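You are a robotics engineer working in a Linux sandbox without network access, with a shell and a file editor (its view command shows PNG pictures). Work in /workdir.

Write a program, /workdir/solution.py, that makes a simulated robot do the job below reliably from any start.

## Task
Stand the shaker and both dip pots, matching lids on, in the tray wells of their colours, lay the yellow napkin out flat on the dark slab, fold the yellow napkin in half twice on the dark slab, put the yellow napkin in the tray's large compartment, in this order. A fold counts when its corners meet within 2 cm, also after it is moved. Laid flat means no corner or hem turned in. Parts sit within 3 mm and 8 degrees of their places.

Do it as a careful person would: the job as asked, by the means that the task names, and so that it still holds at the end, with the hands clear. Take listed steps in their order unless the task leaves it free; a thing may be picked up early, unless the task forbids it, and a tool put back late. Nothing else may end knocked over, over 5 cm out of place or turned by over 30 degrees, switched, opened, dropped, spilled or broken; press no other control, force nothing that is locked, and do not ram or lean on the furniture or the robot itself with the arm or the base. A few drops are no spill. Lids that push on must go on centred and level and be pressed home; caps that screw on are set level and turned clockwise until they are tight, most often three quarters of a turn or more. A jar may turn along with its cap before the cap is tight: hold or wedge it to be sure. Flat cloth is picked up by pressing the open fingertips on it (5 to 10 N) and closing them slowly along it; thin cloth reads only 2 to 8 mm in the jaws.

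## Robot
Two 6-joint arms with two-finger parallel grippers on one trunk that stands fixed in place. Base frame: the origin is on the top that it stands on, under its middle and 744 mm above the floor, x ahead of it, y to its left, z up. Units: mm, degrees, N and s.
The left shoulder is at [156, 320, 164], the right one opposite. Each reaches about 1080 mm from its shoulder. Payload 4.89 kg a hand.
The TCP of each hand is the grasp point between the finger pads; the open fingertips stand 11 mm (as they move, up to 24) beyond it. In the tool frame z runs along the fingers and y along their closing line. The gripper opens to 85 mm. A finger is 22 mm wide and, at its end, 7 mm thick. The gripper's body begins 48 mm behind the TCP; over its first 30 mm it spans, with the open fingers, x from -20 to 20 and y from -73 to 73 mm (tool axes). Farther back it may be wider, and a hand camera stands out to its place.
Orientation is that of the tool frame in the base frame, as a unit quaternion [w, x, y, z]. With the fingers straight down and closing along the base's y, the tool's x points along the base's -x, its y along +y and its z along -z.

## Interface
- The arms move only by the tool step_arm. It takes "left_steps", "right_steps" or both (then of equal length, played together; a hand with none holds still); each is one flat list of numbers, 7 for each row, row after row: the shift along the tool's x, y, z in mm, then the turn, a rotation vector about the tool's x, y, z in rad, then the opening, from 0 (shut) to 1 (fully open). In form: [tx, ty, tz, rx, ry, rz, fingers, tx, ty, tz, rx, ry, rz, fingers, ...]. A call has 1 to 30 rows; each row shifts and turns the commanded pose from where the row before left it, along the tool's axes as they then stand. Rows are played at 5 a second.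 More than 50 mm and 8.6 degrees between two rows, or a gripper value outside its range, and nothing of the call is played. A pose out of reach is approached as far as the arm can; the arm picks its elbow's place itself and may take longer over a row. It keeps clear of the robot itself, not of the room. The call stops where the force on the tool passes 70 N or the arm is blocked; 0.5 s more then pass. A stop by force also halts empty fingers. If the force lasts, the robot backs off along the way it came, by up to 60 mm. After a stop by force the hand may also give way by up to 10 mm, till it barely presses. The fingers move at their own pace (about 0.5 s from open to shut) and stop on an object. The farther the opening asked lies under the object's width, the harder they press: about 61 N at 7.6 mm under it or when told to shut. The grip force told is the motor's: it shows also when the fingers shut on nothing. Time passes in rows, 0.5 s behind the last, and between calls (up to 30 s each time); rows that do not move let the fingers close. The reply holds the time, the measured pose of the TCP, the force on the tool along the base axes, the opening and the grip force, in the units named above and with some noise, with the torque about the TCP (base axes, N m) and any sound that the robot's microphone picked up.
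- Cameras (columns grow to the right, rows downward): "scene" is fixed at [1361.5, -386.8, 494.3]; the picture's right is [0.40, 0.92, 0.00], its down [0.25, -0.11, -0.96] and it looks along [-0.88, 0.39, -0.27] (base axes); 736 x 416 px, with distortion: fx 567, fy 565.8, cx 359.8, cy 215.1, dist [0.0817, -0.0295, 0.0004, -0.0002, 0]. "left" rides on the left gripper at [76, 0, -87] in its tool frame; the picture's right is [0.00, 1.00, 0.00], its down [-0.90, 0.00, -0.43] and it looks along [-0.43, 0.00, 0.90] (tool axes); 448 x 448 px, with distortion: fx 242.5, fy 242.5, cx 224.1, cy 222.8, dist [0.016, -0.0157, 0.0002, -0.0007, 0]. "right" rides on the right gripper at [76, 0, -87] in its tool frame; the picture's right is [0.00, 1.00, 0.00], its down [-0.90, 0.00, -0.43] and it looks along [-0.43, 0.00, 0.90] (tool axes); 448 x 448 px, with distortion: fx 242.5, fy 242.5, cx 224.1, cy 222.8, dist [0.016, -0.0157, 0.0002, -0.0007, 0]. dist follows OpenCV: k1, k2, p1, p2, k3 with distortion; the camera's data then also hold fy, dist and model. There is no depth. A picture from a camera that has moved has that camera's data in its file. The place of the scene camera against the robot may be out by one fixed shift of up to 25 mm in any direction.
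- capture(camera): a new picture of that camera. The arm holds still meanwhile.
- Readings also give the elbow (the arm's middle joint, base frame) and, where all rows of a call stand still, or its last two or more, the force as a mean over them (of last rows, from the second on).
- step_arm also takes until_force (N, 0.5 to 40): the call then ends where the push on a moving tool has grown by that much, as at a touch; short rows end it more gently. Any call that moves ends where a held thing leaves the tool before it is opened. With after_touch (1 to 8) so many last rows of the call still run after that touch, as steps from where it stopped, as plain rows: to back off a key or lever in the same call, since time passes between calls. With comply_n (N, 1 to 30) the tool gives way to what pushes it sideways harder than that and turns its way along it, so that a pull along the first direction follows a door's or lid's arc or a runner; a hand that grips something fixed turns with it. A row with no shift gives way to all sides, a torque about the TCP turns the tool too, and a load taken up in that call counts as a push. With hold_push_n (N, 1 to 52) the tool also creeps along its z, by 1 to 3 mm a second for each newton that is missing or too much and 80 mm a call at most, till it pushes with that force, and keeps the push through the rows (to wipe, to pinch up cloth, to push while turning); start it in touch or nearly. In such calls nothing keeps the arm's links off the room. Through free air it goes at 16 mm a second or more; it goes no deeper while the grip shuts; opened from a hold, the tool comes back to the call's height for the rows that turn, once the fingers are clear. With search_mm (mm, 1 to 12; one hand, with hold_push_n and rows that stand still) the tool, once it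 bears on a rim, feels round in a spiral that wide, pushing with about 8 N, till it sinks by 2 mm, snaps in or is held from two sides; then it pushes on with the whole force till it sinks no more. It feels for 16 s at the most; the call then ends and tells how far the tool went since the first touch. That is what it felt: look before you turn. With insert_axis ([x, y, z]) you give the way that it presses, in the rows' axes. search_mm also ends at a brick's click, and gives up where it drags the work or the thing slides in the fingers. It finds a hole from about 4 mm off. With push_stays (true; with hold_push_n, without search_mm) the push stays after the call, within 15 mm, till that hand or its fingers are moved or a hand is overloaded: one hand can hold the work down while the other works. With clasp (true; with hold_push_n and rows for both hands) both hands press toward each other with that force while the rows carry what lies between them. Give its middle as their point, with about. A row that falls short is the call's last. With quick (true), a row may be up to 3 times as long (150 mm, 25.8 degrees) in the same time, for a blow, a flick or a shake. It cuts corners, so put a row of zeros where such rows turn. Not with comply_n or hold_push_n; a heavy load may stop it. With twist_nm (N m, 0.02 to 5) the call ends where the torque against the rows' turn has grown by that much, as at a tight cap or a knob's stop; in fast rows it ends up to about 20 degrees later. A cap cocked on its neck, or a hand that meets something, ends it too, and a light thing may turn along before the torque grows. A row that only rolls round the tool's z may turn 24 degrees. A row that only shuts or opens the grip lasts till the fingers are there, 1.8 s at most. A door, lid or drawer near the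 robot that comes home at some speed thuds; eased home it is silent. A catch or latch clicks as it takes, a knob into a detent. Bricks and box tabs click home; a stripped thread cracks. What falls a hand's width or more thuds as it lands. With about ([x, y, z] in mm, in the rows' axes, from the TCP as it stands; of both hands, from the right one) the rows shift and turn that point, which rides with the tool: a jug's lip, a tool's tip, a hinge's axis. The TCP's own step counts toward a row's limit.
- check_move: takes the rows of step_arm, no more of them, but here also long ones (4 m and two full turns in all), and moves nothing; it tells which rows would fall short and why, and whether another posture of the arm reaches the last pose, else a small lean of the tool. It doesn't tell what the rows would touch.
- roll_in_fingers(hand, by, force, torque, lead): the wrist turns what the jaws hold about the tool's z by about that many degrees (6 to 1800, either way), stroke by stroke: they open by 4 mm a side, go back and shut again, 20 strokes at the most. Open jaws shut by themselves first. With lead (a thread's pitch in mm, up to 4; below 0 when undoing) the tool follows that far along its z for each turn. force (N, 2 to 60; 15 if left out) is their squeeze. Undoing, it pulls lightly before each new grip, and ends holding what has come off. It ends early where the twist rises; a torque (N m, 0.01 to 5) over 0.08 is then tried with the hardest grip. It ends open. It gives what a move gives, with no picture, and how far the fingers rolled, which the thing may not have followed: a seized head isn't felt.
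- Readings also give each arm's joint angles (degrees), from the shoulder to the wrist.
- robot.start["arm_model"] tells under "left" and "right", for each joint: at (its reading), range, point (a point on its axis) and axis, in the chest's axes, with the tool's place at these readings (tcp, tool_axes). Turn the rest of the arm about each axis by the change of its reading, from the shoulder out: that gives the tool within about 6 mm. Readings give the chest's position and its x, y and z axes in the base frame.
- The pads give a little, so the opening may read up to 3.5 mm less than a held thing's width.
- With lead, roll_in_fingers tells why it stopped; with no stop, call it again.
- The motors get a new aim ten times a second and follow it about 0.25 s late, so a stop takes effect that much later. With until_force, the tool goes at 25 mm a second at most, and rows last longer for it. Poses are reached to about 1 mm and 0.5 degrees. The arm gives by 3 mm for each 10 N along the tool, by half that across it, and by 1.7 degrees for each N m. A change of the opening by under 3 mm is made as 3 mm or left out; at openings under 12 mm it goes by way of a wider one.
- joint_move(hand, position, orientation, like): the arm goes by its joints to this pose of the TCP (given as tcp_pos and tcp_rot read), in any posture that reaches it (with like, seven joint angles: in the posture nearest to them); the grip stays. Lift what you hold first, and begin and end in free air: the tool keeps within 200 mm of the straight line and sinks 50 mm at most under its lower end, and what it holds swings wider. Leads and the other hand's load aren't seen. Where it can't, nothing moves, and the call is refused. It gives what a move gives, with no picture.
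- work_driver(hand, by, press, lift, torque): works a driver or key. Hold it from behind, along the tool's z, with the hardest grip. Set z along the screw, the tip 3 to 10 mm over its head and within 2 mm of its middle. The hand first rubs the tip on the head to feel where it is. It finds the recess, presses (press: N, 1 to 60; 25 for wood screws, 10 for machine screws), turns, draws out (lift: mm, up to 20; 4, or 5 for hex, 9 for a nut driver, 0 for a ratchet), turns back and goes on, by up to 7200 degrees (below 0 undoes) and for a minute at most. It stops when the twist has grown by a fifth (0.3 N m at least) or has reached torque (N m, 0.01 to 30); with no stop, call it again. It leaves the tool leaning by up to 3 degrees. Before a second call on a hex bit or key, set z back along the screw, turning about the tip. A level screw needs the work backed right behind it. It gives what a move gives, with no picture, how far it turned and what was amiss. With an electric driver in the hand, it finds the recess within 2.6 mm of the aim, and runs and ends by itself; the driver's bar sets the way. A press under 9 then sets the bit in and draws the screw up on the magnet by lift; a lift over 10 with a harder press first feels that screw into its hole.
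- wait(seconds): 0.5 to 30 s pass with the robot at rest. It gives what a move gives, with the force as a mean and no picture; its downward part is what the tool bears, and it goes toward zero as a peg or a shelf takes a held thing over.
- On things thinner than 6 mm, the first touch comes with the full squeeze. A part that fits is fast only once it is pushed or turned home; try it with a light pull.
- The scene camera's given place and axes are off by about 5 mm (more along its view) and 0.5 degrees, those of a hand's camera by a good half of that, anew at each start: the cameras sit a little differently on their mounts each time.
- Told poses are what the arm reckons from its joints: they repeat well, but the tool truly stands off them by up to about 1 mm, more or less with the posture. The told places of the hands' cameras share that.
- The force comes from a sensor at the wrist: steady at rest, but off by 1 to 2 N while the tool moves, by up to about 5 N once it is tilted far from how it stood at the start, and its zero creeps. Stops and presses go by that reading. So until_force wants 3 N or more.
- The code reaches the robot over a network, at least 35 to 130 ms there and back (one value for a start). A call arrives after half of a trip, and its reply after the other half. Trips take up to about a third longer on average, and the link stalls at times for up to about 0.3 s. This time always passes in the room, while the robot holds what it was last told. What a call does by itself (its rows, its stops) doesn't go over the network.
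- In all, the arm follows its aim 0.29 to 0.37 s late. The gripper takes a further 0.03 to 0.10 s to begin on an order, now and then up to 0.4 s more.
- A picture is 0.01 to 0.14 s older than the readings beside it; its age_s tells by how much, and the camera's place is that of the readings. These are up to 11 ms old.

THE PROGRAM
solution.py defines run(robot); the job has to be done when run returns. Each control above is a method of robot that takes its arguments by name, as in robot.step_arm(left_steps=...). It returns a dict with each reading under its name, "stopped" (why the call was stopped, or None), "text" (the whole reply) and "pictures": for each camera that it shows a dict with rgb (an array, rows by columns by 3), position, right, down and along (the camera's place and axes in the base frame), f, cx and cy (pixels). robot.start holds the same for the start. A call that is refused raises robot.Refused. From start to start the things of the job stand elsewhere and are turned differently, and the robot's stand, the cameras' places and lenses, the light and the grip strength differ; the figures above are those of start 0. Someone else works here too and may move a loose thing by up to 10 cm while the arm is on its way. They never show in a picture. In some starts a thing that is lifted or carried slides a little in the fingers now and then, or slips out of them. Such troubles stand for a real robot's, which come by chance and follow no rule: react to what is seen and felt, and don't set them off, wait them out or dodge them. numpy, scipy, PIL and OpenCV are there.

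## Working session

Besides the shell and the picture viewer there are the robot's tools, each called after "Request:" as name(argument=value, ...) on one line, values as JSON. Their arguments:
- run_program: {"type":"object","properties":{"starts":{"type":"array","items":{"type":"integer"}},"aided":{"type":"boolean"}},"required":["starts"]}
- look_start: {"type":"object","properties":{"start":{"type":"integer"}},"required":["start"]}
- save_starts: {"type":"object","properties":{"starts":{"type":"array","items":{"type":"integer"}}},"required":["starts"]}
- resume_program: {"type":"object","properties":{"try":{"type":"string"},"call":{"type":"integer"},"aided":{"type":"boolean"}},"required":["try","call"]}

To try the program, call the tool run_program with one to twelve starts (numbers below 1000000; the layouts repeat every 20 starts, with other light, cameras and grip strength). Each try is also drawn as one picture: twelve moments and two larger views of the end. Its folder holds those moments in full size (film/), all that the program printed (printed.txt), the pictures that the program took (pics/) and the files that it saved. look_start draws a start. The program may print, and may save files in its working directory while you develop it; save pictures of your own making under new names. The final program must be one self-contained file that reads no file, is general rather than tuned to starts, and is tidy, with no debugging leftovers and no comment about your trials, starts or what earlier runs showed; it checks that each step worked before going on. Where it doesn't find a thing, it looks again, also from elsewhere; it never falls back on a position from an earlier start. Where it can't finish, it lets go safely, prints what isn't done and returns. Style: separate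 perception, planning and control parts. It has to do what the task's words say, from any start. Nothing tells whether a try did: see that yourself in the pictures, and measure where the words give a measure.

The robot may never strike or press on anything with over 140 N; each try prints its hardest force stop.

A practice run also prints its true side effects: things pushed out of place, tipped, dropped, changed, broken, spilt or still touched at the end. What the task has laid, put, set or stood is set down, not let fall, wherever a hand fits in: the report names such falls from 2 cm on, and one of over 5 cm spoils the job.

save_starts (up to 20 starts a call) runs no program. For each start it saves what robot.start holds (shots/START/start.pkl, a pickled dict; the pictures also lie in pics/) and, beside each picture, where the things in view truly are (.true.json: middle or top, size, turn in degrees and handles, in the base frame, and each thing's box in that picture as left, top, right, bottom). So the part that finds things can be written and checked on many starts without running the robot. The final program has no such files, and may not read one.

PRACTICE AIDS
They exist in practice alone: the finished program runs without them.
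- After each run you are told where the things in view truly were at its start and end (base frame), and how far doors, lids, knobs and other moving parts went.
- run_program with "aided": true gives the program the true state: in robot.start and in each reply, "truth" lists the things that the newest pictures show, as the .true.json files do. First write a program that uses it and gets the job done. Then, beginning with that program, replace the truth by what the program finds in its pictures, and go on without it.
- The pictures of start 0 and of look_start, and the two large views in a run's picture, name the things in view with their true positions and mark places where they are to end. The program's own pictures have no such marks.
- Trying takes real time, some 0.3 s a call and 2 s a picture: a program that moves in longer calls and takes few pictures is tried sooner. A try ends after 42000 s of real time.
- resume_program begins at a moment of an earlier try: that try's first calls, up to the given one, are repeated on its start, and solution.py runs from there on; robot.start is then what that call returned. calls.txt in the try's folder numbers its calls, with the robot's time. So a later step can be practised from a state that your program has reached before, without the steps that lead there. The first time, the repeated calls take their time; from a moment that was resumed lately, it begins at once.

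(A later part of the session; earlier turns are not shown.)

```bash
cd /workdir; cat dev/raw.py; ls runs/045_start10210 runs/045_start10210/pics | head -80; cat src/45_drape.py
```

```text
"""ortho views of an un-aided run's pictures: raw.py DIR a:b cols scale cx cy yaw half"""
import sys,json,glob; sys.path.insert(0,'dev'); from data import *
globals().update(src())
fs=[f for f in sorted(glob.glob(sys.argv[1]+'/pics/*.png'),key=lambda f:int(os.path.basename(f).split('_')[0])) if 'scene' not in f]; print(len(fs))
cx,cy,yaw,half=map(float,sys.argv[5:9]); ims=[]
for f in eval('fs[%s]'%sys.argv[2]):
    j=json.load(open(f[:-3]+'json')); j['rgb']=cv2.imread(f)[...,::-1]; v=View(j); g=level_grid((0,0),half,1/float(sys.argv[4]),0)@turn(UP,yaw).T+[cx,cy,0]
    ims.append(label(np.nan_to_num(v.colours(g)).clip(0,255).astype(np.uint8),os.path.basename(f)[:-4]))
mont(ims,int(sys.argv[3]))
runs/045_start10210:
calls.txt
film
film.png
pics
printed.txt
solution.py

runs/045_start10210/pics:
000_left.json
000_left.png
000_right.json
000_right.png
000_scene.json
000_scene.png
002_right.json
002_right.png
005_right.json
005_right.png
007_right.json
007_right.png
010_right.json
010_right.png
012_right.json
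012_right.png
015_right.json
015_right.png
017_right.json
017_right.png
020_left.json
020_left.png
022_left.json
022_left.png
026_left.json
026_left.png
028_left.json
028_left.png
031_left.json
031_left.png
034_left.json
034_left.png
037_left.json
037_left.png
041_right.json
041_right.png
044_right.json
044_right.png
047_right.json
047_right.png
049_right.json
049_right.png
052_left.json
052_left.png
054_right.json
054_right.png
057_right.json
057_right.png
059_right.json
059_right.png
062_right.json
062_right.png
064_right.json
064_right.png
068_left.json
068_left.png
073_left.json
073_left.png
089_left.json
089_left.png
093_left.json
093_left.png
098_left.json
098_left.png
113_left.json
113_left.png
117_right.json
117_right.png
120_right.json
120_right.png
136_right.json


# ======================================================================================
# Planning: cloth
# ======================================================================================

# Two hands stand `half` to either side of the middle; 0 means one hand. The fingers close along the forward
# heading, `yaw`. The middle is where they meet; open, they stand `ahead` of it. `hang` is the length of cloth
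# that hangs under them once it is lifted. A hand with a forward `lean` scoops the cloth up at the table's edge;
# one without comes down on it from above.
Grasp = namedtuple("Grasp", "middle yaw half opening hang ahead lean", defaults=(0, 0))
Lay = namedtuple("Lay", "end yaw centre cost")  # where the grasp's middle and the cloth's end up; 0 is the best cost
Hold = namedtuple("Hold", "side turn tilt")  # one hand's side (1 is left), and its orientation against the heading


class Sheet(namedtuple("Sheet", "centre yaw length width folds crease skew", defaults=(0, 0, 0))):
    """The cloth as a rectangle.

    `yaw` points to the side that is to be scooped up next. The last crease lies on that side's left (1) or right (-1).
    The loose corners of the far side lie by `skew` farther to the left.
    """

    @classmethod
    def of(cls, napkin, yaw, side, folds=0, crease=0):
        """The sheet between a napkin's tips, square to the line that halves its right and its left side.

        The near tips may droop, so their places go partly by the cloth's known `side`.
        """
        axis, (far, near) = napkin.ends(yaw)
        near[:, 0] += 0.55 * (side / max(folds, 1) - (near - far)[:, 0])
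        right, left = (far + near) / 2
        yaw = axis + bearing(left - right) - 90
        far, near = np.array([far, near]) @ turn(UP, yaw - axis)[:2, :2]
        centre = (far + near)[:, 0].mean() / 2 * heading(yaw) + near[:, 1].mean() * heading(yaw + 90)
        skew = (far - near)[:, 1] @ (0.5 + 0.4 * np.array([crease, -crease]))
        return cls(centre, yaw, (near - far)[:, 0].mean(), np.ptp(near[:, 1]), folds, crease, skew)

    @property
    def overhang(self):
        """How far the near side is to stick out over the table's edge; the fewer its layers, the sooner it droops."""
        return 28.0 if self.folds else 24.0

    def place(self, back, left):
        """The place so far behind the near side's middle, and to its left."""
        return self.centre + (self.length / 2 - back) * heading(self.yaw) + left * heading(self.yaw + 90)


class Move(namedtuple("Move", "grasp lay leans holds worth", defaults=(None, -np.inf))):
    """One move of the cloth. Its stances are rows of x, y, z, yaw, half, forward lean and opening (0 while holding)."""

    LEANS = ((0, 35), (0, 20), (0, 0))  # the choice of forward leans at the two ends of the laying, the best first
    RELEASE, AWAY = 30, (22, 26)  # the opening that lets go, and the step forward and up that follows
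    PACE, SLACK = 12, 1.5  # the step of a row while it is laid, and how far each hand has come in by then

    @property
    def low(self):
        """The height at which the fingers let go."""
        return 8

    def over_grasp(self, ahead, up, opening=0.0, lean=0.0, spread=0.0):
        middle, yaw, half = self.grasp[:3]
        return [*middle + at_height(ahead * heading(yaw), up), yaw, half and half + spread, lean, opening]

    def over_end(self, ahead, up, opening=0.0, lean=0.0):
        yaw = self.grasp.yaw + wrap(self.lay.yaw - self.grasp.yaw)
        return [*self.lay.end + at_height(ahead * heading(yaw), up), yaw, max(self.grasp.half - self.SLACK, 0), lean, opening]

    def beyond_brink(self, out, up, opening):
        """The stance with the lower fingertip so far out from the table's edge."""
        lean = self.grasp.lean
        return self.over_grasp(np.sign(lean) * (out - opening / 2 * heading(lean)[0]), up, opening, lean)

    def reaching(self):
        _, _, _, opening, _, ahead, lean = self.grasp
        hover = self.over_grasp(ahead + lean / 2, TRAVEL_HEIGHT + 20, opening, spread=15)
        if lean:
            under = 17 - opening * abs(heading(lean)[1])
            return [hover, *(self.beyond_brink(*place, opening) for place in ((50, 30), (45, under), (8, under)))]
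        return [hover, self.over_grasp(ahead, 45, opening), self.over_grasp(ahead, 5, opening)]

    def taking(self):
        if self.grasp.lean:
            return [self.beyond_brink(8, 2, self.grasp.opening), self.beyond_brink(2, 4, 9)]
        return [self.over_grasp(0, 5, spread=-1.5), self.over_grasp(0, 25, spread=-1.5)]

    def leaving(self):
        (ahead, up), lean = self.AWAY, self.leans[1]
        return [self.over_end(0, self.low, self.RELEASE, lean), self.over_end(ahead, self.low + up, self.RELEASE, lean)]

    def patting(self):
        return []

    def rising(self):
        lean = min(self.leans[1], 0)
        return [self.over_end(20 + 2 * lean, TRAVEL_HEIGHT + 20, self.RELEASE, lean)]

    def stances(self):
        begin, end, way = self.phases()
        return np.array([*begin, *way[1:-1], *end])

    def phases(self):
        """The stances of the move's beginning, of its end, and of the way from one to the other."""
        yield [*self.reaching(), *self.taking()]
        yield [*self.laying(), *self.leaving(), *self.patting(), *self.rising()]
        yield [self.taking()[-1], *self.carrying(), self.laying()[0]]

    def cloth_room(self, site):
        return np.inf

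    @staticmethod
    def poses(stances, hold):
        """A hand's poses at stances, whose heights are those of the lowest corner of a fingertip."""
        stances = np.asarray(stances)
        rots = Rotation.from_euler("ZY", stances[:, [3, 5]], degrees=True).as_matrix() @ tool_rot(hold.turn, hold.tilt)
        aside = hold.side * stances[:, 4] - 8 * np.sign(hold.turn * hold.tilt)
        raised = 11 * abs(rots[:, 2, 0]) + (7 + stances[:, 6] / 2) * abs(rots[:, 2, 1])
        tips = stances[:, :3] + np.c_[(aside * heading(stances[:, 3] + 90)).T, raised]
        return Pose(tips - tip_reach(stances[:, 6:]) * rots[..., 2], rots)

    def stations(self, stances):
        """Stances as stations for `Arms.glide`."""
        ways = [map(Pose, *self.poses(stances, hold)) for hold in self.holds.values()]
        return [{hand: (pose, stance[6]) if stance[6] else pose for hand, pose in zip(self.holds, poses)}
                for stance, *poses in zip(stances, *ways)]


class Drape(Move):
    """The cloth is lifted till it hangs, and laid down again in a forward sweep.

    It is lifted by LIFT before it travels, and arrives with its end CRUISE above the table. That end brushes the
    table for the length BRUSH while the hands sink by DIP, and is drawn on by DRAG while the rest is laid.
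    """

    LIFT, CRUISE, BRUSH, DIP, DRAG = 180, 40, 110, 24, 25

    def carrying(self):
        hang, inward = self.grasp.hang, -np.sign(self.grasp.ahead + self.grasp.lean)
        lifted = self.over_grasp(inward * min(self.LIFT, hang) / 2, self.LIFT, spread=-1.5)
        return np.linspace(lifted, np.add(self.laying()[0], [0, 0, self.CRUISE - 20, 0, 0, 0, 0]), 9)

    def laying(self):
        hang, (early, late) = self.grasp.hang, self.leans
        run = hang - self.DIP + self.DRAG + self.BRUSH
        return [self.over_end(-run - 10, hang + 20, lean=early), self.over_end(-run, hang + 2, lean=early),
                *np.linspace(self.over_end(self.BRUSH - run, hang - self.DIP, lean=early), self.over_end(-25, 23, lean=late), 3),
                self.over_end(0, self.low, lean=late)]

    def cloth_room(self, site):
        """The room that the hanging cloth leaves to things on its way."""
        things = joined(TRUNK, site.obstacles(), None if isinstance(self, Stow) else site.tray_rims())
        stances = np.array([*self.carrying()[2:], *self.laying()])
        width = max(self.grasp.half + 22, 85) * np.c_[heading(stances[:, 3] + 90).T, np.zeros(len(stances))]
        drop = np.minimum(stances[:, 2:3] - self.lay.end[2], self.grasp.hang) * UP
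        strips = [(stances[:, :3] + t * width, stances[:, :3] + t * width - drop, 6) for t in np.linspace(-1, 1, 9)]
        return gap(capsules(strips), things).min()


class Spread(Drape):
    LIFT, CRUISE, BRUSH, DIP, DRAG = 80, 60, 60, 30, 0
    LEANS, AWAY, PACE = ((0, -25), (0, 0), (20, 0), (-20, -20)), (30, 2), 20


class Flatten(Spread):
    LEANS, AWAY = ((0, 30), (0, 15), (0, 0), (-20, -10)), (36, 8)


class Trail(Spread):
    LIFT, CRUISE, DRAG = 400, 90, 50


class Stow(Drape):
    LIFT, CRUISE, BRUSH, DIP, DRAG = 230, 100, 80, 24, 12
    LEANS, AWAY = ((0, 20), (20, 20), (0, 0), (0, 35)), (30, 22)
    PEEL = 0.95  # how far the hand moves over the cloth for each mm that it rises
    low = 12

    def carrying(self):
        """It is peeled off the table, so that the raised part stands upright and can't sag to either side of the hand."""
        inward = -np.sign(self.grasp.lean) * self.PEEL
        return [*(self.over_grasp(inward * up, up) for up in (25, self.grasp.hang)), *super().carrying()]


class TightStow(Stow):
    BRUSH, DIP, DRAG = 50, 24, 10


class Turnover(Move):
    """One end of the cloth is turned over onto the other, like a page."""

    LEANS, AWAY, SLACK = ((0, 40), (0, 25), (0, 10), (-10, 0), (-20, -10), (-30, -25)), (36, 8), 0
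    RISE, ROUNDNESS = 0.82, 1.45  # the arc's height, as a share of the page's length; 1 is a triangle and 2 an ellipse

    @property
    def low(self):
        """Steep fingers stay higher, or they would drag the layers under them along as they leave."""
        return 13 - 0.12 * abs(self.leans[1])

    def over_end(self, ahead, up, opening=0.0, lean=0.0):
        """The steeper the fingers end, the farther on the hem falls from them."""
        return super().over_end(ahead + 0.25 * self.leans[1] - 5.5, up, opening, lean)

    def carrying(self):
        angles = np.linspace(0, 180, 13)[1:-1]
        back, up = heading(angles) / np.linalg.norm(heading(angles), self.ROUNDNESS, axis=0)
        start, end = np.array([self.over_grasp(0, 8), self.over_end(0, self.low)])
        arc = (start + end + back[:, None] * (start - end)) / 2
        arc[:, 2] += self.RISE * self.grasp.hang * up
        arc[:, 5] = np.interp(angles, (0, 60, 120, 180), (self.grasp.lean, self.leans[0], *self.leans))
        return arc

    def laying(self):
        return [self.over_end(0, self.low, lean=self.leans[1])]

    def patting(self):
        """The way down onto the hem, which the fingers have bent up, and back."""
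        return [self.over_end(12, up, 14, min(self.leans[1], 0)) for up in (35, 5, 25)]


class Slide(Move):
    """The fingertips rest on the cloth and draw it over the table."""

    LEANS, PACE = ((0, 0),), 6

    def taking(self):
        return self.reaching()[-1:]

    def carrying(self):
        start, end = np.array(self.taking() + self.laying())
        swing, way = end[3] - start[3], np.linspace(start, end, 7)
        for stance, share in zip(way, np.linspace(0, 1, 7)):
            chord = share * np.sinc(share * swing / 360) / np.sinc(swing / 360) * (end - start)[:3]
            stance[:3] = start[:3] + turn(UP, (share - 1) * swing / 2) @ chord
        return way

    def laying(self):
        return [self.over_end(0, 5, self.grasp.opening)]

    def leaving(self):
        return []

    def rising(self):
        return [self.over_end(0, up, self.grasp.opening) for up in (15, 45, TRAVEL_HEIGHT + 20)]


class ClothPlanner:
    """Chooses where the napkin is gripped and laid, and with which hands in which postures."""

    ENOUGH = 16.0
    HEM_DEPTH, TIP_OPENING = 36.5, 38.0
    SCOOP_LEANS = (55, 40, 30)
    LONE_INSET, LONE_COST = 74.0, 35.0
    HEM_INSET, FOLD_INSETS, TIP_INSET, CORNER_INSET = 22.0, (20.0, 14.0), 60.0, 54.0

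    def __init__(self, planner):
        self.planner, self.site = planner, planner.site

    def trailing(self, napkin, side, way):
        """The move that pinches up the top layer near the tip that lies some way, so that the napkin falls open."""
        ways = {way: 0.1 * abs(wrap(way - 90)) for way in range(0, 360, 45)}
        hang = np.sqrt(2) * side - self.TIP_INSET
        for place, yaw in napkin.tips(way, self.TIP_INSET):
            grasps = [Grasp(self.site.ground(place), yaw + off, 0, self.TIP_OPENING, hang) for off in (0, 180)]
            trail = self._choose(Trail, grasps, self._lays(side, 0, side / 2, ways, self._near(45)))
            if trail:
                return trail
        return None

    def spreading(self, napkin, side):
        """The move that pinches the napkin up along a stretch of hem that ends in a corner.

        It is laid down so that the other hem from that corner faces the table's front edge.
        """
        edges = [edge for edge in napkin.edges(50) if 0.4 * side < span(edge.start, edge.end) < 1.08 * side and edge.square.any()]
        for edge in sorted(edges, key=lambda edge: -span(edge.start, edge.end) - 200 * edge.square.sum()):
            along = unit(edge.end - edge.start)
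            insets = [np.interp(span(edge.start, edge.end), (200, 280), (32 if square else 13, 48)) for square in edge.square]
            ends = edge.start + insets[0] * along, edge.end - insets[1] * along
            grasp = self._edge_grasp(np.mean(ends, axis=0), bearing(along) - 90, span(*ends) / 2, self.HEM_DEPTH, side)
            ways = {way + off: 0.25 * abs(off) for way in np.array([90, -90])[edge.square] for off in range(-40, 41, 10)}
            spread = self._choose(Spread, [grasp], self._lays(side, side / 2, side / 2 - self.HEM_DEPTH, ways, self._near(45)))
            if spread:
                return spread
        return None

    def flattening(self, sheet):
        """The move that scoops the napkin up by both corners of a hem and lays it out, if it can with the same face up."""
        middle, side = self._on_brink(sheet.centre, sheet.yaw), sheet.length
        ways = {way + off: 0.3 * abs(off) + 0.05 * abs(way - 180) for way in (0, 90, 180, 270) for off in (0, 5, -5)}
        lays = self._lays(side, side, side / 2 - sheet.overhang, ways, self._near(12))
        return first(self._choose(Flatten, self._scoops(middle, face, sheet.width / 2 - self.HEM_INSET, side - sheet.overhang), lays)
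                     for face in (1, -1))

    def folding(self, sheet):
        """The move that turns the side that sticks out over onto the opposite one. At a pinch, one hand folds it again."""
        ahead, options = at_height(heading(sheet.yaw), 0), []
        best = sheet.width / 2 - self.FOLD_INSETS[sheet.folds]
        narrower, lone = (best - 25, 0, 25), (0, sheet.crease * (self.LONE_INSET - sheet.width / 2), self.LONE_COST)
        for half, aside, cost in (best, 0, 0), lone if sheet.folds else narrower:
            hinge = self.site.ground(sheet.place(sheet.length / 2, aside))
            middle, centre = self._on_brink(hinge, sheet.yaw), self.site.ground(sheet.place(0.75 * sheet.length, 0))
            end = 2 * hinge - middle + sheet.skew * np.cross(UP, ahead)
            options += [(grasp, Lay(end, 2 * sheet.yaw - grasp.yaw, centre, cost)) for grasp in self._scoops(middle, -1, half, span(middle, hinge))]
        return self._choose_among(Turnover, options)

    def stowing(self, sheet):
        """The move that takes the folded napkin by its four hems and lays it in the tray.

        It is held nearer to the loose corners than to the crease, which is stiffer, so that neither side flops over.
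        """
        (centre, yaw, _), hang = self.site.tray.compartment, sheet.length - sheet.overhang
        aside = sheet.crease * (self.CORNER_INSET - sheet.width / 2)
        middle = self._on_brink(sheet.place(0, aside), sheet.yaw)
        options = [(grasp, Lay(centre + turn(UP, way) @ [hang - sheet.length / 2, face * aside, 0], way, centre, 30 - 30 * face))
                   for face in (1, -1) for grasp in self._scoops(middle, face, 0, hang) for way in yaw + np.arange(0, 360, 90)]
        return first(self._choose_among(kind, options) for kind in (Stow, TightStow))

    def part_at_brink(self, napkin, side):
        """The sheet behind the stretch of cloth that lies across the table's front edge; its width may be 0."""
        yaw = self.site.slab.yaw
        place = self._on_brink(napkin.centre, yaw)[:2] + 3 * heading(yaw)
        right, left = napkin.chord(place, heading(yaw + 90))
        return Sheet(place + (left + right) / 2 * heading(yaw + 90), yaw, side, left - right)

    def sticks_out(self, sheet):
        """Whether a sheet's side sticks out over the table's front edge as far as a scoop needs."""
        slab = self.site.slab
        ends = np.array([sheet.place(sheet.overhang, share * sheet.width) for share in (-0.4, 0.4)])
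        return abs((ends - slab.centre[:2]) @ heading(slab.yaw) - self.site.brink).max() < 13

    def sliding(self, sheets, then):
        """The move that slides the cloth till the side of one of some sheets sticks out.

        `then` plans the move to follow, which should have some reach to spare.
        """
        return first(self._choose_among(Slide, [option for sheet in sheets for option in self._slides(sheet, then, spare)])
                     for spare in (14, 0))

    def drawing(self, napkin, goal):
        """The move by which one hand draws the napkin, as it lies, till its middle is on a place."""
        way = goal[:2] - napkin.centre
        place = self.site.ground(napkin.centre + max(napkin.chord(napkin.centre, unit(way))[1] - 55, 0) * unit(way))
        grasp = Grasp(place, bearing(way) + 90, 0, 64, 0)
        return self._choose(Slide, [grasp], [Lay(place + at_height(way, 0), grasp.yaw, self.site.ground(goal), 0)])

    def _slides(self, sheet, then, spare):
        """The (grasp, lay) pairs that bring a sheet to the table's edge. While it turns, it should trail behind its crease."""
        slab, grasp, ample = self.site.slab, self._press(sheet), sheet._replace(length=sheet.length + spare)
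        swing = wrap(slab.yaw - sheet.yaw)
        offset = turn(UP, swing) @ at_height(grasp.middle[:2] - sheet.centre, 0)
        drawn = (grasp.middle - offset - slab.centre) @ slab.axes()[:, 1] + sheet.crease * sheet.length * abs(swing) / 180
        for aside in (-140, -100, -75, -50, -25, 0, 25, 50, 75, 100, 140):
            goal, on_slab = self._at_brink(sheet, drawn + aside), abs(drawn + aside) + sheet.width / 2 < slab.half
            following = abs(swing) < 135 and on_slab and then(self._at_brink(ample, drawn + aside))
            if following and then(goal):
                centre, pushed = at_height(goal.centre, self.site.level), max(-sheet.crease * aside, 0)
                yield grasp, Lay(centre + offset, grasp.yaw + swing, centre, 0.15 * abs(aside) + 0.3 * pushed - following.worth)

    def _press(self, sheet):
        """Where fingertips rest to slide a sheet: behind its hem, or on its crease, where the layers can't shift."""
        back, crease = sheet.overhang + 22, sheet.crease * (sheet.width / 2 - 8 - 6 * sheet.folds)
        place, yaw, half, opening = ((sheet.place(back, 0), 0, sheet.width / 2 - 30, 10),
                                     (sheet.place(sheet.length / 2, crease), 90 * sheet.crease, sheet.length / 2 - back, 10),
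                                     (sheet.place(back + 26, crease), 0, 0, 64))[sheet.folds]
        return Grasp(self.site.ground(place), sheet.yaw + yaw, half, opening, 0)

    def _at_brink(self, sheet, left):
        """A sheet as it lies with its side sticking out, so far to the left of the slab's middle."""
        slab = self.site.slab
        centre = slab.centre + slab.axes() @ [self.site.brink + sheet.overhang - sheet.length / 2, left, 0]
        return sheet._replace(centre=centre[:2], yaw=slab.yaw)

    def _scoops(self, middle, face, half, hang):
        """Grasps at the table's front edge, heading outward (face 1) or inward (-1)."""
        return [Grasp(middle, self.site.slab.yaw + 90 - 90 * face, half, FULL_OPENING, hang, lean=face * lean) for lean in self.SCOOP_LEANS]

    def _on_brink(self, place, yaw):
        """Where the line from a place along a heading crosses the table's front edge."""
        slab = self.site.slab
        way = (self.site.brink - (place[:2] - slab.centre[:2]) @ heading(slab.yaw)) / heading(yaw - slab.yaw)[0]
        return at_height(place[:2] + way * heading(yaw), self.site.level)

    def _edge_grasp(self, place, yaw, half, depth, length):
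        """One finger pins the cloth at a depth from its edge, and the other pushes the edge up to it."""
        opening = depth + 8
        return Grasp(self.site.ground(place - depth * heading(yaw)), yaw, half, opening, length - depth, ahead=opening / 2)

    @staticmethod
    def _near(best):
        """Places round one that lies so far ahead of the slab's middle, with their costs."""
        return {(best + ahead, left): 0.12 * np.hypot(ahead, left) for ahead in (0, 12, 24) for left in (0, 28, -28, 40, -40)}

    def _lays(self, depth, width, lead, ways, places):
        """Lays that leave a cloth of this size on the slab, its middle `lead` behind the hands.

        `ways` and `places` hold headings and places in the slab's frame, with their costs.
        """
        slab, lays = self.site.slab, []
        corners = np.array(list(itertools.product((-depth / 2, depth / 2), (-width / 2, width / 2), [0])))
        for way, place in itertools.product(ways, places):
            centre, axes = slab.centre + slab.axes() @ at_height(place, 0), turn(UP, slab.yaw + way)
            if slab.beyond(centre + corners @ axes.T).max() < -4:
                lays.append(Lay(centre + lead * axes[:, 0], slab.yaw + way, centre, ways[way] + places[place]))
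        return lays

    def _choose(self, kind, grasps, lays):
        return self._choose_among(kind, itertools.product(grasps, lays))

    def _choose_among(self, kind, options):
        """The best move of a kind with one of some (grasp, lay) pairs; None if there is none."""
        moves = [(lay.cost + 0.04 * abs(wrap(lay.yaw - grasp.yaw)) + 6 * rank - 1.5 * abs(grasp.lean), kind(grasp, lay, leans))
                 for (grasp, lay), (rank, leans) in itertools.product(options, enumerate(kind.LEANS))]
        best, most = None, -np.inf
        for cost, move in sorted(moves, key=lambda option: option[0]):
            if most > self.ENOUGH - cost - 6:
                break
            for hands in (HANDS, HANDS[::-1]) if move.grasp.half else zip(HANDS):
                worths = np.inf
                for phase in move.phases():
                    worths = np.minimum(worths, self._worths(hands, tuple(map(tuple, np.round(phase, 1)))) - cost)
                    if worths.max() <= most:
                        break
                if worths.max() > most and move.cloth_room(self.site) > 0:
                    choice, most = np.unravel_index(worths.argmax(), worths.shape), worths.max()
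                    best = move._replace(holds={hand: self._holds(hands, hand)[index] for hand, index in zip(hands, choice)}, worth=most)
        return best

    @staticmethod
    def _holds(hands, hand):
        """The holds that one of some hands, listed from left to right, can choose from."""
        return [Hold(len(hands) - 1 - 2 * hands.index(hand), *way) for way in itertools.product((90, -90), (0, 15, -15, 30, -30))]

    @functools.lru_cache(maxsize=9999)
    def _worths(self, hands, stances):
        """How well hands get through stances, with an axis for each hand's holds; minus infinity where they don't."""
        openings, rooms, links, costs = np.array(stances)[:, 6], [], [], []
        for hand in hands:
            holds = self._holds(hands, hand)
            postures = arm_joints(hand, stack([Move.poses(stances, hold) for hold in holds]))
            room = self.planner.room(hand, postures, openings, things=joined(self.site.obstacles(), self.site.tray_rims())).min(-1)
            room[(abs(np.diff(postures, axis=1)) > 100).any((1, 2))] = 0
            if len(hands) == 1 and room.max() > 1:
                room[room > 1] = np.minimum(room[room > 1], self.planner.room_from_resting(hand, postures[room > 1]))
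            rooms.append(room)
            links.append([arm_shape(hand, row, openings)[1] if free > 1 else None for row, free in zip(postures, room)])
            costs.append([(hold.tilt / 10) ** 2 for hold in holds])
        room = functools.reduce(np.minimum.outer, rooms)
        for a, b in np.argwhere(room > 1) if len(hands) == 2 else ():
            room[a, b] = min(room[a, b], mutual_room(links[0][a], links[1][b]).min(), stand_room(links[1][b], links[0][a]).min())
        return np.where(room > 1, np.minimum(room, self.ENOUGH), -np.inf) - functools.reduce(np.add.outer, np.array(costs))
```

```bash
cd /workdir && cat src/52_draping.py; ls runs/045_start10210/pics/*.png | sed 's/.*\///' | sort -n | tail -32 | tr '\n' ' '; python3 dev/raw.py runs/045_start10210 -16: 4 1.0 330 60 -99 240
```

```text
class Draping:
    """Plays the moves of the cloth."""

    SLIDING_PRESSES, PRESSES = {1: 9.0, 2: 6.0}, (6.0, 8.0, 10.0)
    GENTLE_OPENING, LEAST_WIDTH, LEAST_SQUEEZE = 2.0, 1.0, 4.0

    def __init__(self, arms):
        self.arms = arms

    def run(self, move, done):
        """Plays a whole move, and calls `done` with it once the cloth lies. Returns whether the fingers got hold of it."""
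        arms, reach = self.arms, move.stations(move.reaching())
        hover, *later = move.stations(move.stances())
        arms.travel({hand: pose for hand, (pose, _) in hover.items()}, later)
        arms.move(*reach, step=25)
        held = (self.slide if isinstance(move, Slide) else self.carry)(move)
        if held:
            done(move)
            self.leave(move)
        else:
            self.follow(reach[::-1], 20)
        arms.grip({hand: FULL_OPENING for hand in move.holds})
        return held

    def carry(self, move):
        """Takes the cloth up, lets it come to rest and lays it on its place."""
        if not (self.scoop if move.grasp.lean else self.take)(move):
            return False
        way, laying = move.stations(move.carrying()), move.stations(move.laying())
        if isinstance(move, Drape):
            self.follow(way, 30)
            self.secure(move.holds)
            way = laying[:1] * 4
        self.follow(way + laying, move.PACE)
        return True

    def slide(self, move):
        arms, way, press = self.arms, move.stations(move.carrying()), self.SLIDING_PRESSES[len(move.holds)]
        arms.press(move.holds, press)
        rises = {hand: (arms.aim[hand].pos[2] - pose.pos[2]) * UP for hand, (pose, _) in way[0].items()}
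        self.follow([{hand: shifted(station[hand][0], rises[hand]) for hand in rises} for station in way], move.PACE, hold_push_n=press)
        return True

    def leave(self, move):
        """Lets go of the cloth, pats it down where it was held and lifts the hands."""
        if move.leaving():
            opened, aside = move.stations(move.leaving())
            self.arms.glide(opened, opened, opened)
            self.follow([aside], 10)
        if move.patting():
            self.follow(move.stations(move.patting()), 6, gradual=True)
        self.follow(move.stations(move.rising()), 25, gradual=True)

    def scoop(self, move):
        """Closes the fingers round the cloth that sticks out over the table's edge. Returns whether all hold."""
        risen, closing = move.stations(move.taking())
        try:
            self.follow([risen], 5, until_force=10)
        except Trouble:
            self.arms.planner.site.brink += 3  # a finger has met the table from below
            return False
        self.follow([closing], 5, gradual=True)
        self.arms.grip({hand: 0 for hand in move.holds})
        return not self.empty(move)

    def empty(self, move):
        return [hand for hand in move.holds if self.arms.width(hand) < self.LEAST_WIDTH]

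    def take(self, drape):
        """Pinches the cloth and raises it a little; a hand that comes up empty tries again. Returns whether all hold."""
        arms, empty = self.arms, list(drape.holds)
        *_, ready, low, raised = drape.stations(drape.reaching() + drape.taking())
        for press in self.PRESSES:
            self.pinch(drape.grasp, empty, press)
            if not isinstance(drape, Trail):
                arms.grip({hand: 0 for hand in empty})
            self.follow([raised], 12)
            self.secure(drape.holds)
            empty = self.empty(drape)
            if not empty:
                return True
            arms.grip({hand: drape.grasp.opening for hand in empty})
            arms.glide({**low, **{hand: ready[hand] for hand in empty}}, step=10)
        arms.grip({hand: drape.grasp.opening for hand in drape.holds})
        return False

    def pinch(self, grasp, hands, press):
        """Presses the open fingertips on the cloth and closes them slowly along it, no harder than it takes."""
        arms = self.arms
        arms.press(hands, press)
        self.close(grasp, hands, self.GENTLE_OPENING)
        arms.glide({hand: shifted(arms.aim[hand], (2 + arms.GIVE * press) * UP) for hand in hands})
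        self.secure(hands)

    def close(self, grasp, hands, goal):
        """Closes the fingers step by step, with their tips on one level."""
        arms, start = self.arms, self.arms.opening[hands[0]]

        def closing(aim, opening):
            slide = at_height(grasp.ahead * (opening - start) / grasp.opening * heading(grasp.yaw), 0.7 * (opening < 9))
            return shifted(aim, slide - (tip_reach(opening) - tip_reach(start)) * aim.rot[:, 2]), opening

        openings = np.linspace(start, goal, int((start - goal) / 7) + 2)[1:]
        self.check(arms.play({hand: [closing(arms.aim[hand], opening) for opening in openings] for hand in hands}))

    def secure(self, hands):
        """Shuts those hands fully that don't feel the cloth."""
        loose = {hand: 0 for hand in hands if self.arms.squeeze(hand) < self.LEAST_SQUEEZE}
        if loose:
            self.arms.grip(loose)

    def follow(self, stations, step, **how):
        """Goes through stations, and goes on if a hand falters or the cloth leaves it; any other stop is trouble."""
        for tries_left in (4, 3, 2, 1, 0):
            stopped = self.arms.glide(*stations, step=step, **how)
            if not (stopped == Arms.FELL_SHORT and tries_left or self.check(stopped)):
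                return
            distances = [sum(np.linalg.norm(pose_of(to).pos - self.arms.aim[hand].pos) for hand, to in station.items())
                         for station in stations]
            stations = stations[-max(np.argmin(distances[::-1]), 1):]

    @staticmethod
    def check(stopped):
        """Returns whether a call ended because cloth left a hand; any other stop is trouble."""
        if stopped and "left the tool" not in stopped:
            raise Trouble("a move with the napkin " + stopped)
        return bool(stopped)
054_right.png 057_right.png 059_right.png 062_right.png 064_right.png 068_left.png 073_left.png 089_left.png 093_left.png 098_left.png 113_left.png 117_right.png 120_right.png 136_right.png 142_right.png 145_right.png 160_right.png 164_left.png 169_left.png 186_left.png 190_right.png 223_right.png 245_right.png 266_right.png 286_right.png 305_right.png 329_right.png 348_right.png 376_left.png 378_right.png 396_left.png 398_left.png 53
```

View /tmp/m.png

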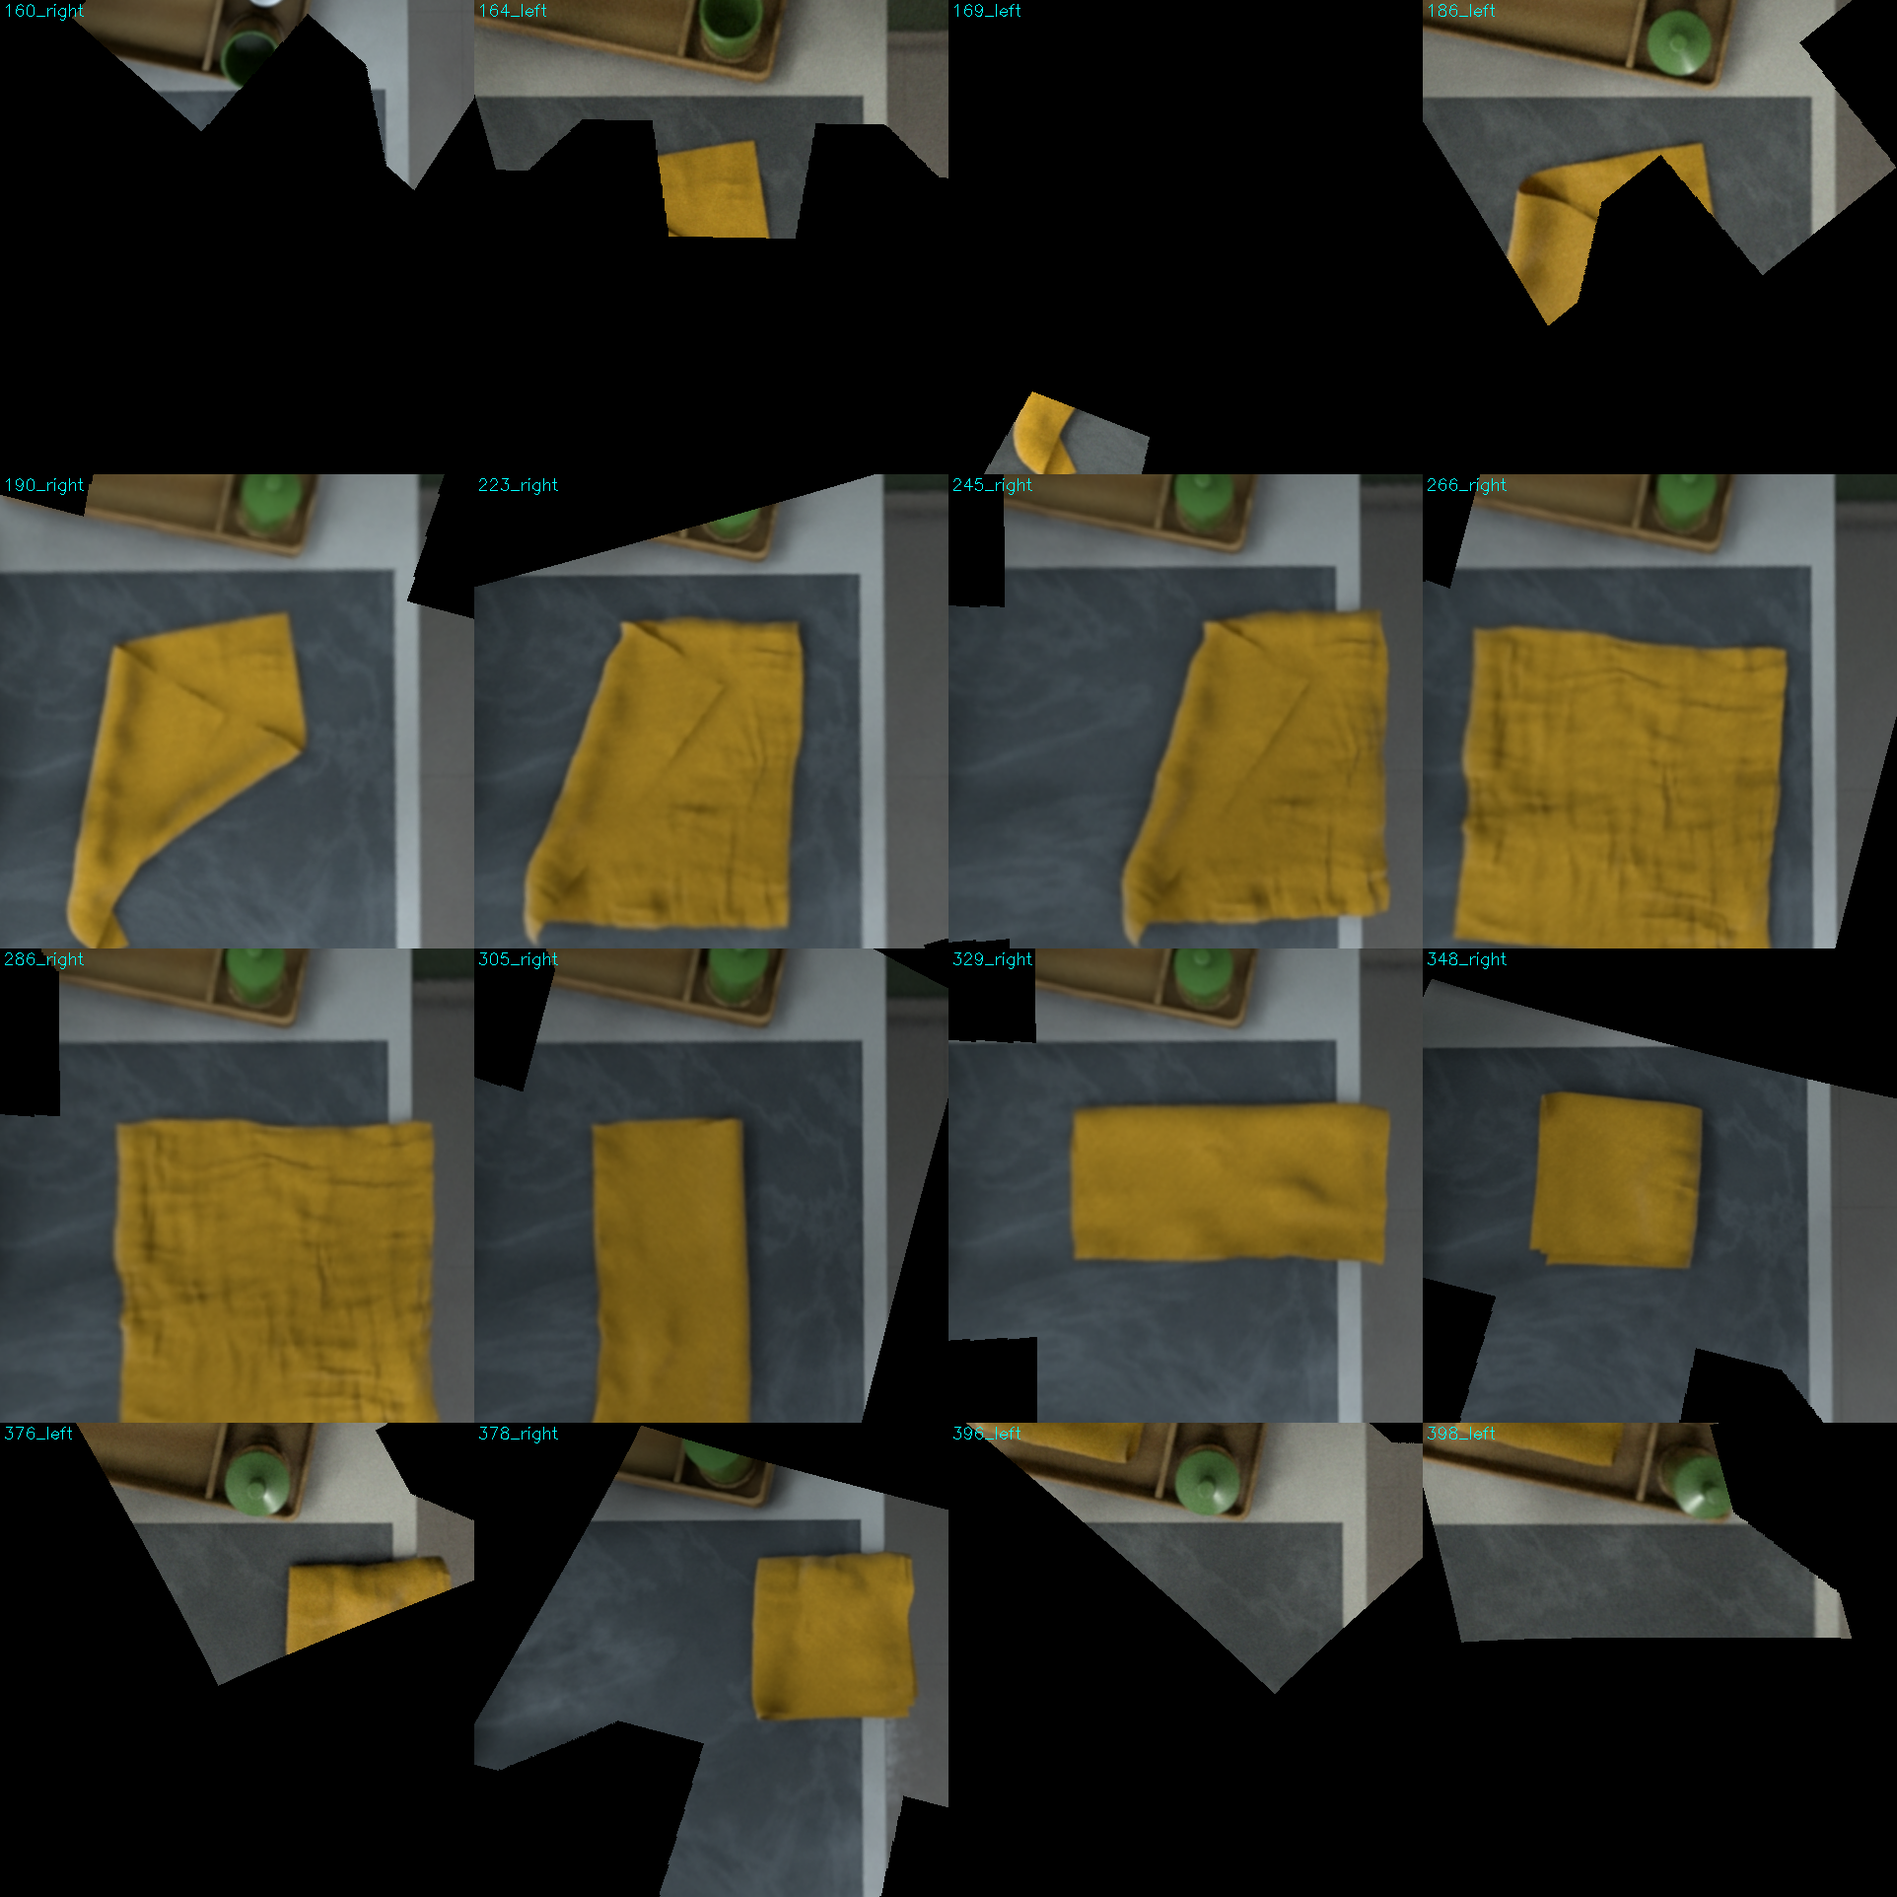

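```bash
cd /workdir && head -c 600 runs/045_start10210/calls.txt; echo; sed -n 285,312p runs/045_start10210/calls.txt | cut -c1-150; cat dev/wp.py | head -30; cat src/20_napkin.py
```

```text
1 4.0 s step_arm
2 4.1 s capture
3 6.3 s step_arm
4 6.4 s capture
5 8.4 s step_arm
6 8.5 s capture
7 12.1 s step_arm
8 12.2 s capture
9 15.8 s step_arm
10 15.9 s capture
11 21.4 s step_arm
12 21.6 s capture
13 23.9 s step_arm
14 24.0 s capture
15 27.0 s step_arm
16 27.1 s capture
17 29.1 s step_arm
18 29.2 s capture
19 31.6 s step_arm
20 35.4 s step_arm
21 35.5 s capture
22 39.1 s step_arm
23 39.2 s capture
24 42.8 s step_arm
25 42.9 s capture
26 44.6 s step_arm
27 47.4 s step_arm
28 47.5 s capture
29 52.1 s step_arm
30 52.2 s capture
31 54.4 s step_arm
32 58.6 s step_arm
33 58.7 s capture
34 
285 656.6 s step_arm
286 656.7 s capture
287 664.5 s step_arm
288 666.8 s step_arm
289 671.4 s step_arm
290 671.5 s check_move
291 675.0 s step_arm
292 678.2 s step_arm
293 680.9 s step_arm
294 686.9 s step_arm
295 693.6 s step_arm
296 695.6 s step_arm
297 698.1 s step_arm
298 699.7 s step_arm
299 703.4 s step_arm
300 705.2 s step_arm
301 706.7 s step_arm
302 709.1 s step_arm
303 711.0 s step_arm
304 711.1 s capture
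305 715.8 s step_arm
306 719.1 s step_arm
307 719.2 s check_move
308 721.4 s step_arm
309 722.5 s wait
310 723.4 s step_arm
311 724.5 s wait
312 725.5 s step_arm
"""python3 dev/wp.py RUN tagregex startregex cols [size]: raw wrist pictures"""
import sys,glob,re,pickle,cv2,numpy as np
a=sys.argv; ims=[]; sz=int(a[5]) if len(a)>5 else 300
for d in sorted(glob.glob('runs/%s_*'%a[1])):
    if not re.search(a[3],d.split('start')[1]): continue
    for l in open(d+'/log.txt'):
        w=l.split()
        if w and w[0]=='tag' and re.search(a[2],w[2]):
            im=cv2.resize(np.asarray(pickle.load(open(d+'/cap%03d.pk'%int(w[1]),'rb'))['pic']['rgb'])[...,::-1],(sz,sz),interpolation=cv2.INTER_AREA)
            ims.append(cv2.putText(im,d[-3:]+' '+' '.join(w[2:]),(2,13),0,.45,(255,255,0)))
n=int(a[4]); ims+=[ims[0]*0]*(-len(ims)%n); cv2.imwrite('/tmp/m.png',np.vstack([np.hstack(ims[i:i+n]) for i in range(0,len(ims),n)]))


# ======================================================================================
# Perception: the napkin
# ======================================================================================

# A straight stretch of the outline, with the cloth on its left; `square` tells at which ends it makes a right angle.
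Edge = namedtuple("Edge", "start end square")


def fit_line(points):
    """A place on the line through points, and its direction from the first of them toward the last."""
    direction, place = cv2.fitLine(points.astype(np.float32), cv2.DIST_L1, 0, 0.01, 0.01).reshape(2, 2).astype(float)
    return place, direction * np.copysign(1, direction @ (points[-1] - points[0]))


def find_napkin(views, grid, on_wood):
    """The napkin on a grid of 1 mm, if the views show all of it. `on_wood` marks where the ground is yellowish too."""
    colours = np.array([cv2.GaussianBlur(view.colours(grid), (5, 5), 1.0) for view in views])
    seen = np.isfinite(colours).all(-1)
    colours = np.take_along_axis(np.nan_to_num(colours), seen.argmax(0)[None, ..., None], axis=0)[0]
    red, green, blue = np.moveaxis(tone(colours), -1, 0)
    gold = (green - blue) * (red - green > -0.04) * (red - green < 0.8 * (green - blue))
    full = np.sort(gold, axis=None)[-9000]
    cloth = np.uint8(gold > full * np.where(on_wood, 0.76, 0.5))
    cloth = cv2.morphologyEx(cv2.morphologyEx(cloth, cv2.MORPH_OPEN, disc(3)), cv2.MORPH_CLOSE, disc(5))
    outlines = cv2.findContours(cloth, cv2.RETR_EXTERNAL, cv2.CHAIN_APPROX_NONE)[0]
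    if full < 0.55 or not outlines:
        return None
    cells = tuple(max(outlines, key=cv2.contourArea)[:, 0, ::-1].T)
    napkin = Napkin(grid[cells][:, :2])
    return napkin if napkin.area > 8000 and ndimage.binary_erosion(seen.any(0), iterations=3)[cells].all() else None


class Napkin:
    """The napkin as its outline, which runs counterclockwise, shows it from above."""

    def __init__(self, outline):
        self.outline = outline
        self.contour = outline.astype(np.float32)
        moments = cv2.moments(self.contour[:, None])
        self.area = moments["m00"]
        self.centre = np.array([moments["m10"], moments["m01"]]) / self.area

    def depth(self, place):
        """How far a place lies inside the outline."""
        return cv2.pointPolygonTest(self.contour, (float(place[0]), float(place[1])), True)

    def chord(self, place, direction):
        """How far the cloth reaches back (below 0) and ahead from a place along a direction."""
        offsets = self.outline - place
        sides = offsets @ left_of(direction) > 0
        crossings = offsets[sides != np.roll(sides, 1)] @ direction
        if self.depth(place) < 1:
            return np.zeros(2)
        return np.array([crossings[crossings < 0].max(), crossings[crossings > 0].min()])

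    def edges(self, band):
        """The straight stretches of the outline, cut to where a band of this depth along them is all cloth."""
        bends = cv2.approxPolyDP(self.contour, 8, True)[:, 0]
        marks = sorted(np.linalg.norm(self.outline - bend, axis=1).argmin() for bend in bends)
        for begin, end in zip(marks, marks[1:] + [marks[0] + len(self.outline)]):
            points = self.outline.take(range(begin + 8, end - 8), axis=0, mode="wrap")
            if len(points) > 50:
                place, along = fit_line(points)
                rim, shallow, middle, deep = (self.chord(place + depth * left_of(along), along) for depth in (6, 25, band, 85))
                back, ahead = max(rim[0], shallow[0], middle[0]), min(rim[1], shallow[1], middle[1])
                square = (abs(deep - shallow) < 14) & (abs(middle - shallow) < 12) & (abs(rim - shallow) < 25)
                yield Edge(place + back * along, place + ahead * along, square)

    def hems(self, yaw, side):
        """The box of the whole cloth behind a hem that lies open from corner to corner and faces about a heading, if one does."""
        reaches = self.outline @ heading(yaw + np.arange(-48, 49, 2))
        rims = reaches > reaches.max(0) - 18
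        place, along = fit_line(self.outline[rims[:, rims.sum(0).argmax()]])
        facing = yaw + wrap(bearing(along) - 90 - yaw, 180)
        rights, lefts = np.transpose([self.chord(place - depth * heading(facing), heading(facing + 90)) for depth in (13, 25)])
        right, left = rights.max(), lefts.min()
        if self.area > 0.55 * side ** 2 and 0.8 * side < left - right < 1.08 * side:
            yield place + (left + right) / 2 * heading(facing + 90) - side / 2 * heading(facing), facing, side, left - right

    def corners(self):
        """The corners of the four-sided figure that the outline follows best."""
        corners = cv2.boxPoints(cv2.minAreaRect(self.contour)).astype(float)
        for reach in (40, 14, 7):
            lines = []
            for start, end in zip(corners, np.roll(corners, -1, axis=0)):
                along, offsets = unit(end - start), self.outline - (start + end) / 2
                near = (abs(offsets @ along) < 0.4 * span(start, end)) & (abs(offsets @ left_of(along)) < reach)
                place, along = fit_line(self.outline[near]) if near.sum() > 30 else (start, along)
                lines.append([*left_of(along), -left_of(along) @ place])
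            crossings = np.cross(np.roll(lines, 1, axis=0), lines)
            corners = crossings[:, :2] / crossings[:, 2:]
        return corners

    def box(self, yaw):
        """The smallest rectangle round the outline: its middle, its axis nearest to a heading, its length that way, its width."""
        centre, sides, angle = cv2.minAreaRect(self.contour)
        axis = yaw + wrap(angle - yaw, 90)
        return (np.array(centre), axis, *(sides if abs(wrap(axis - angle, 180)) < 45 else sides[::-1]))

    def ends(self, yaw):
        """The box's axis nearest to a heading, and the tips in that axis's frame: those behind and ahead, right and left."""
        axis, tips = self.box(yaw)[1], []
        for signs in itertools.product((-1, 1), repeat=2):
            points = self.outline @ turn(UP, axis)[:2, :2] * signs
            near = np.linalg.norm(points - points[points.sum(1).argmax()], axis=1) < 12
            tips.append(signs * points[near].max(0))
        return axis, np.reshape(tips, (2, 2, 2))

    def is_flat(self, slack=1.0):
        """Whether it shows as a full square, with no corner or hem turned in. `slack` widens the limits."""
        corners = self.corners()
        chords = np.array([[np.ptp(self.chord((start + end) / 2, unit(end - start)))
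                            for start, end in np.linspace(*corners[sides, :], 11)[1::2]]
                           for sides in ([[0, 3], [1, 2]], [[0, 1], [3, 2]])])
        flaws = (np.ptp(chords, axis=1).max() / 15, np.ptp(chords.mean(1)) / 10, -min(map(self.depth, corners)) / 11.5,
                 abs(span(*corners[::2]) - span(*corners[1::2])) / 25,
                 (1.007 - self.area / cv2.contourArea(corners.astype(np.float32))) / 0.01)
        return max(flaws) < slack

    def tips(self, way, inset):
        """Places so far behind the outline's tips, with the headings of these, from the tip that lies some way on."""
        for off in (0, 90, -90, 180):
            offsets = self.outline - self.centre
            tip = self.outline[(offsets @ heading(way + off) + np.linalg.norm(offsets, axis=1)).argmax()]
            near = self.outline[np.linalg.norm(self.outline - tip, axis=1) < 1.3 * inset]
            outward = unit(tip - near.mean(0))
            if self.depth(tip - inset * outward) > 10:
                yield tip - inset * outward, bearing(outward)
```

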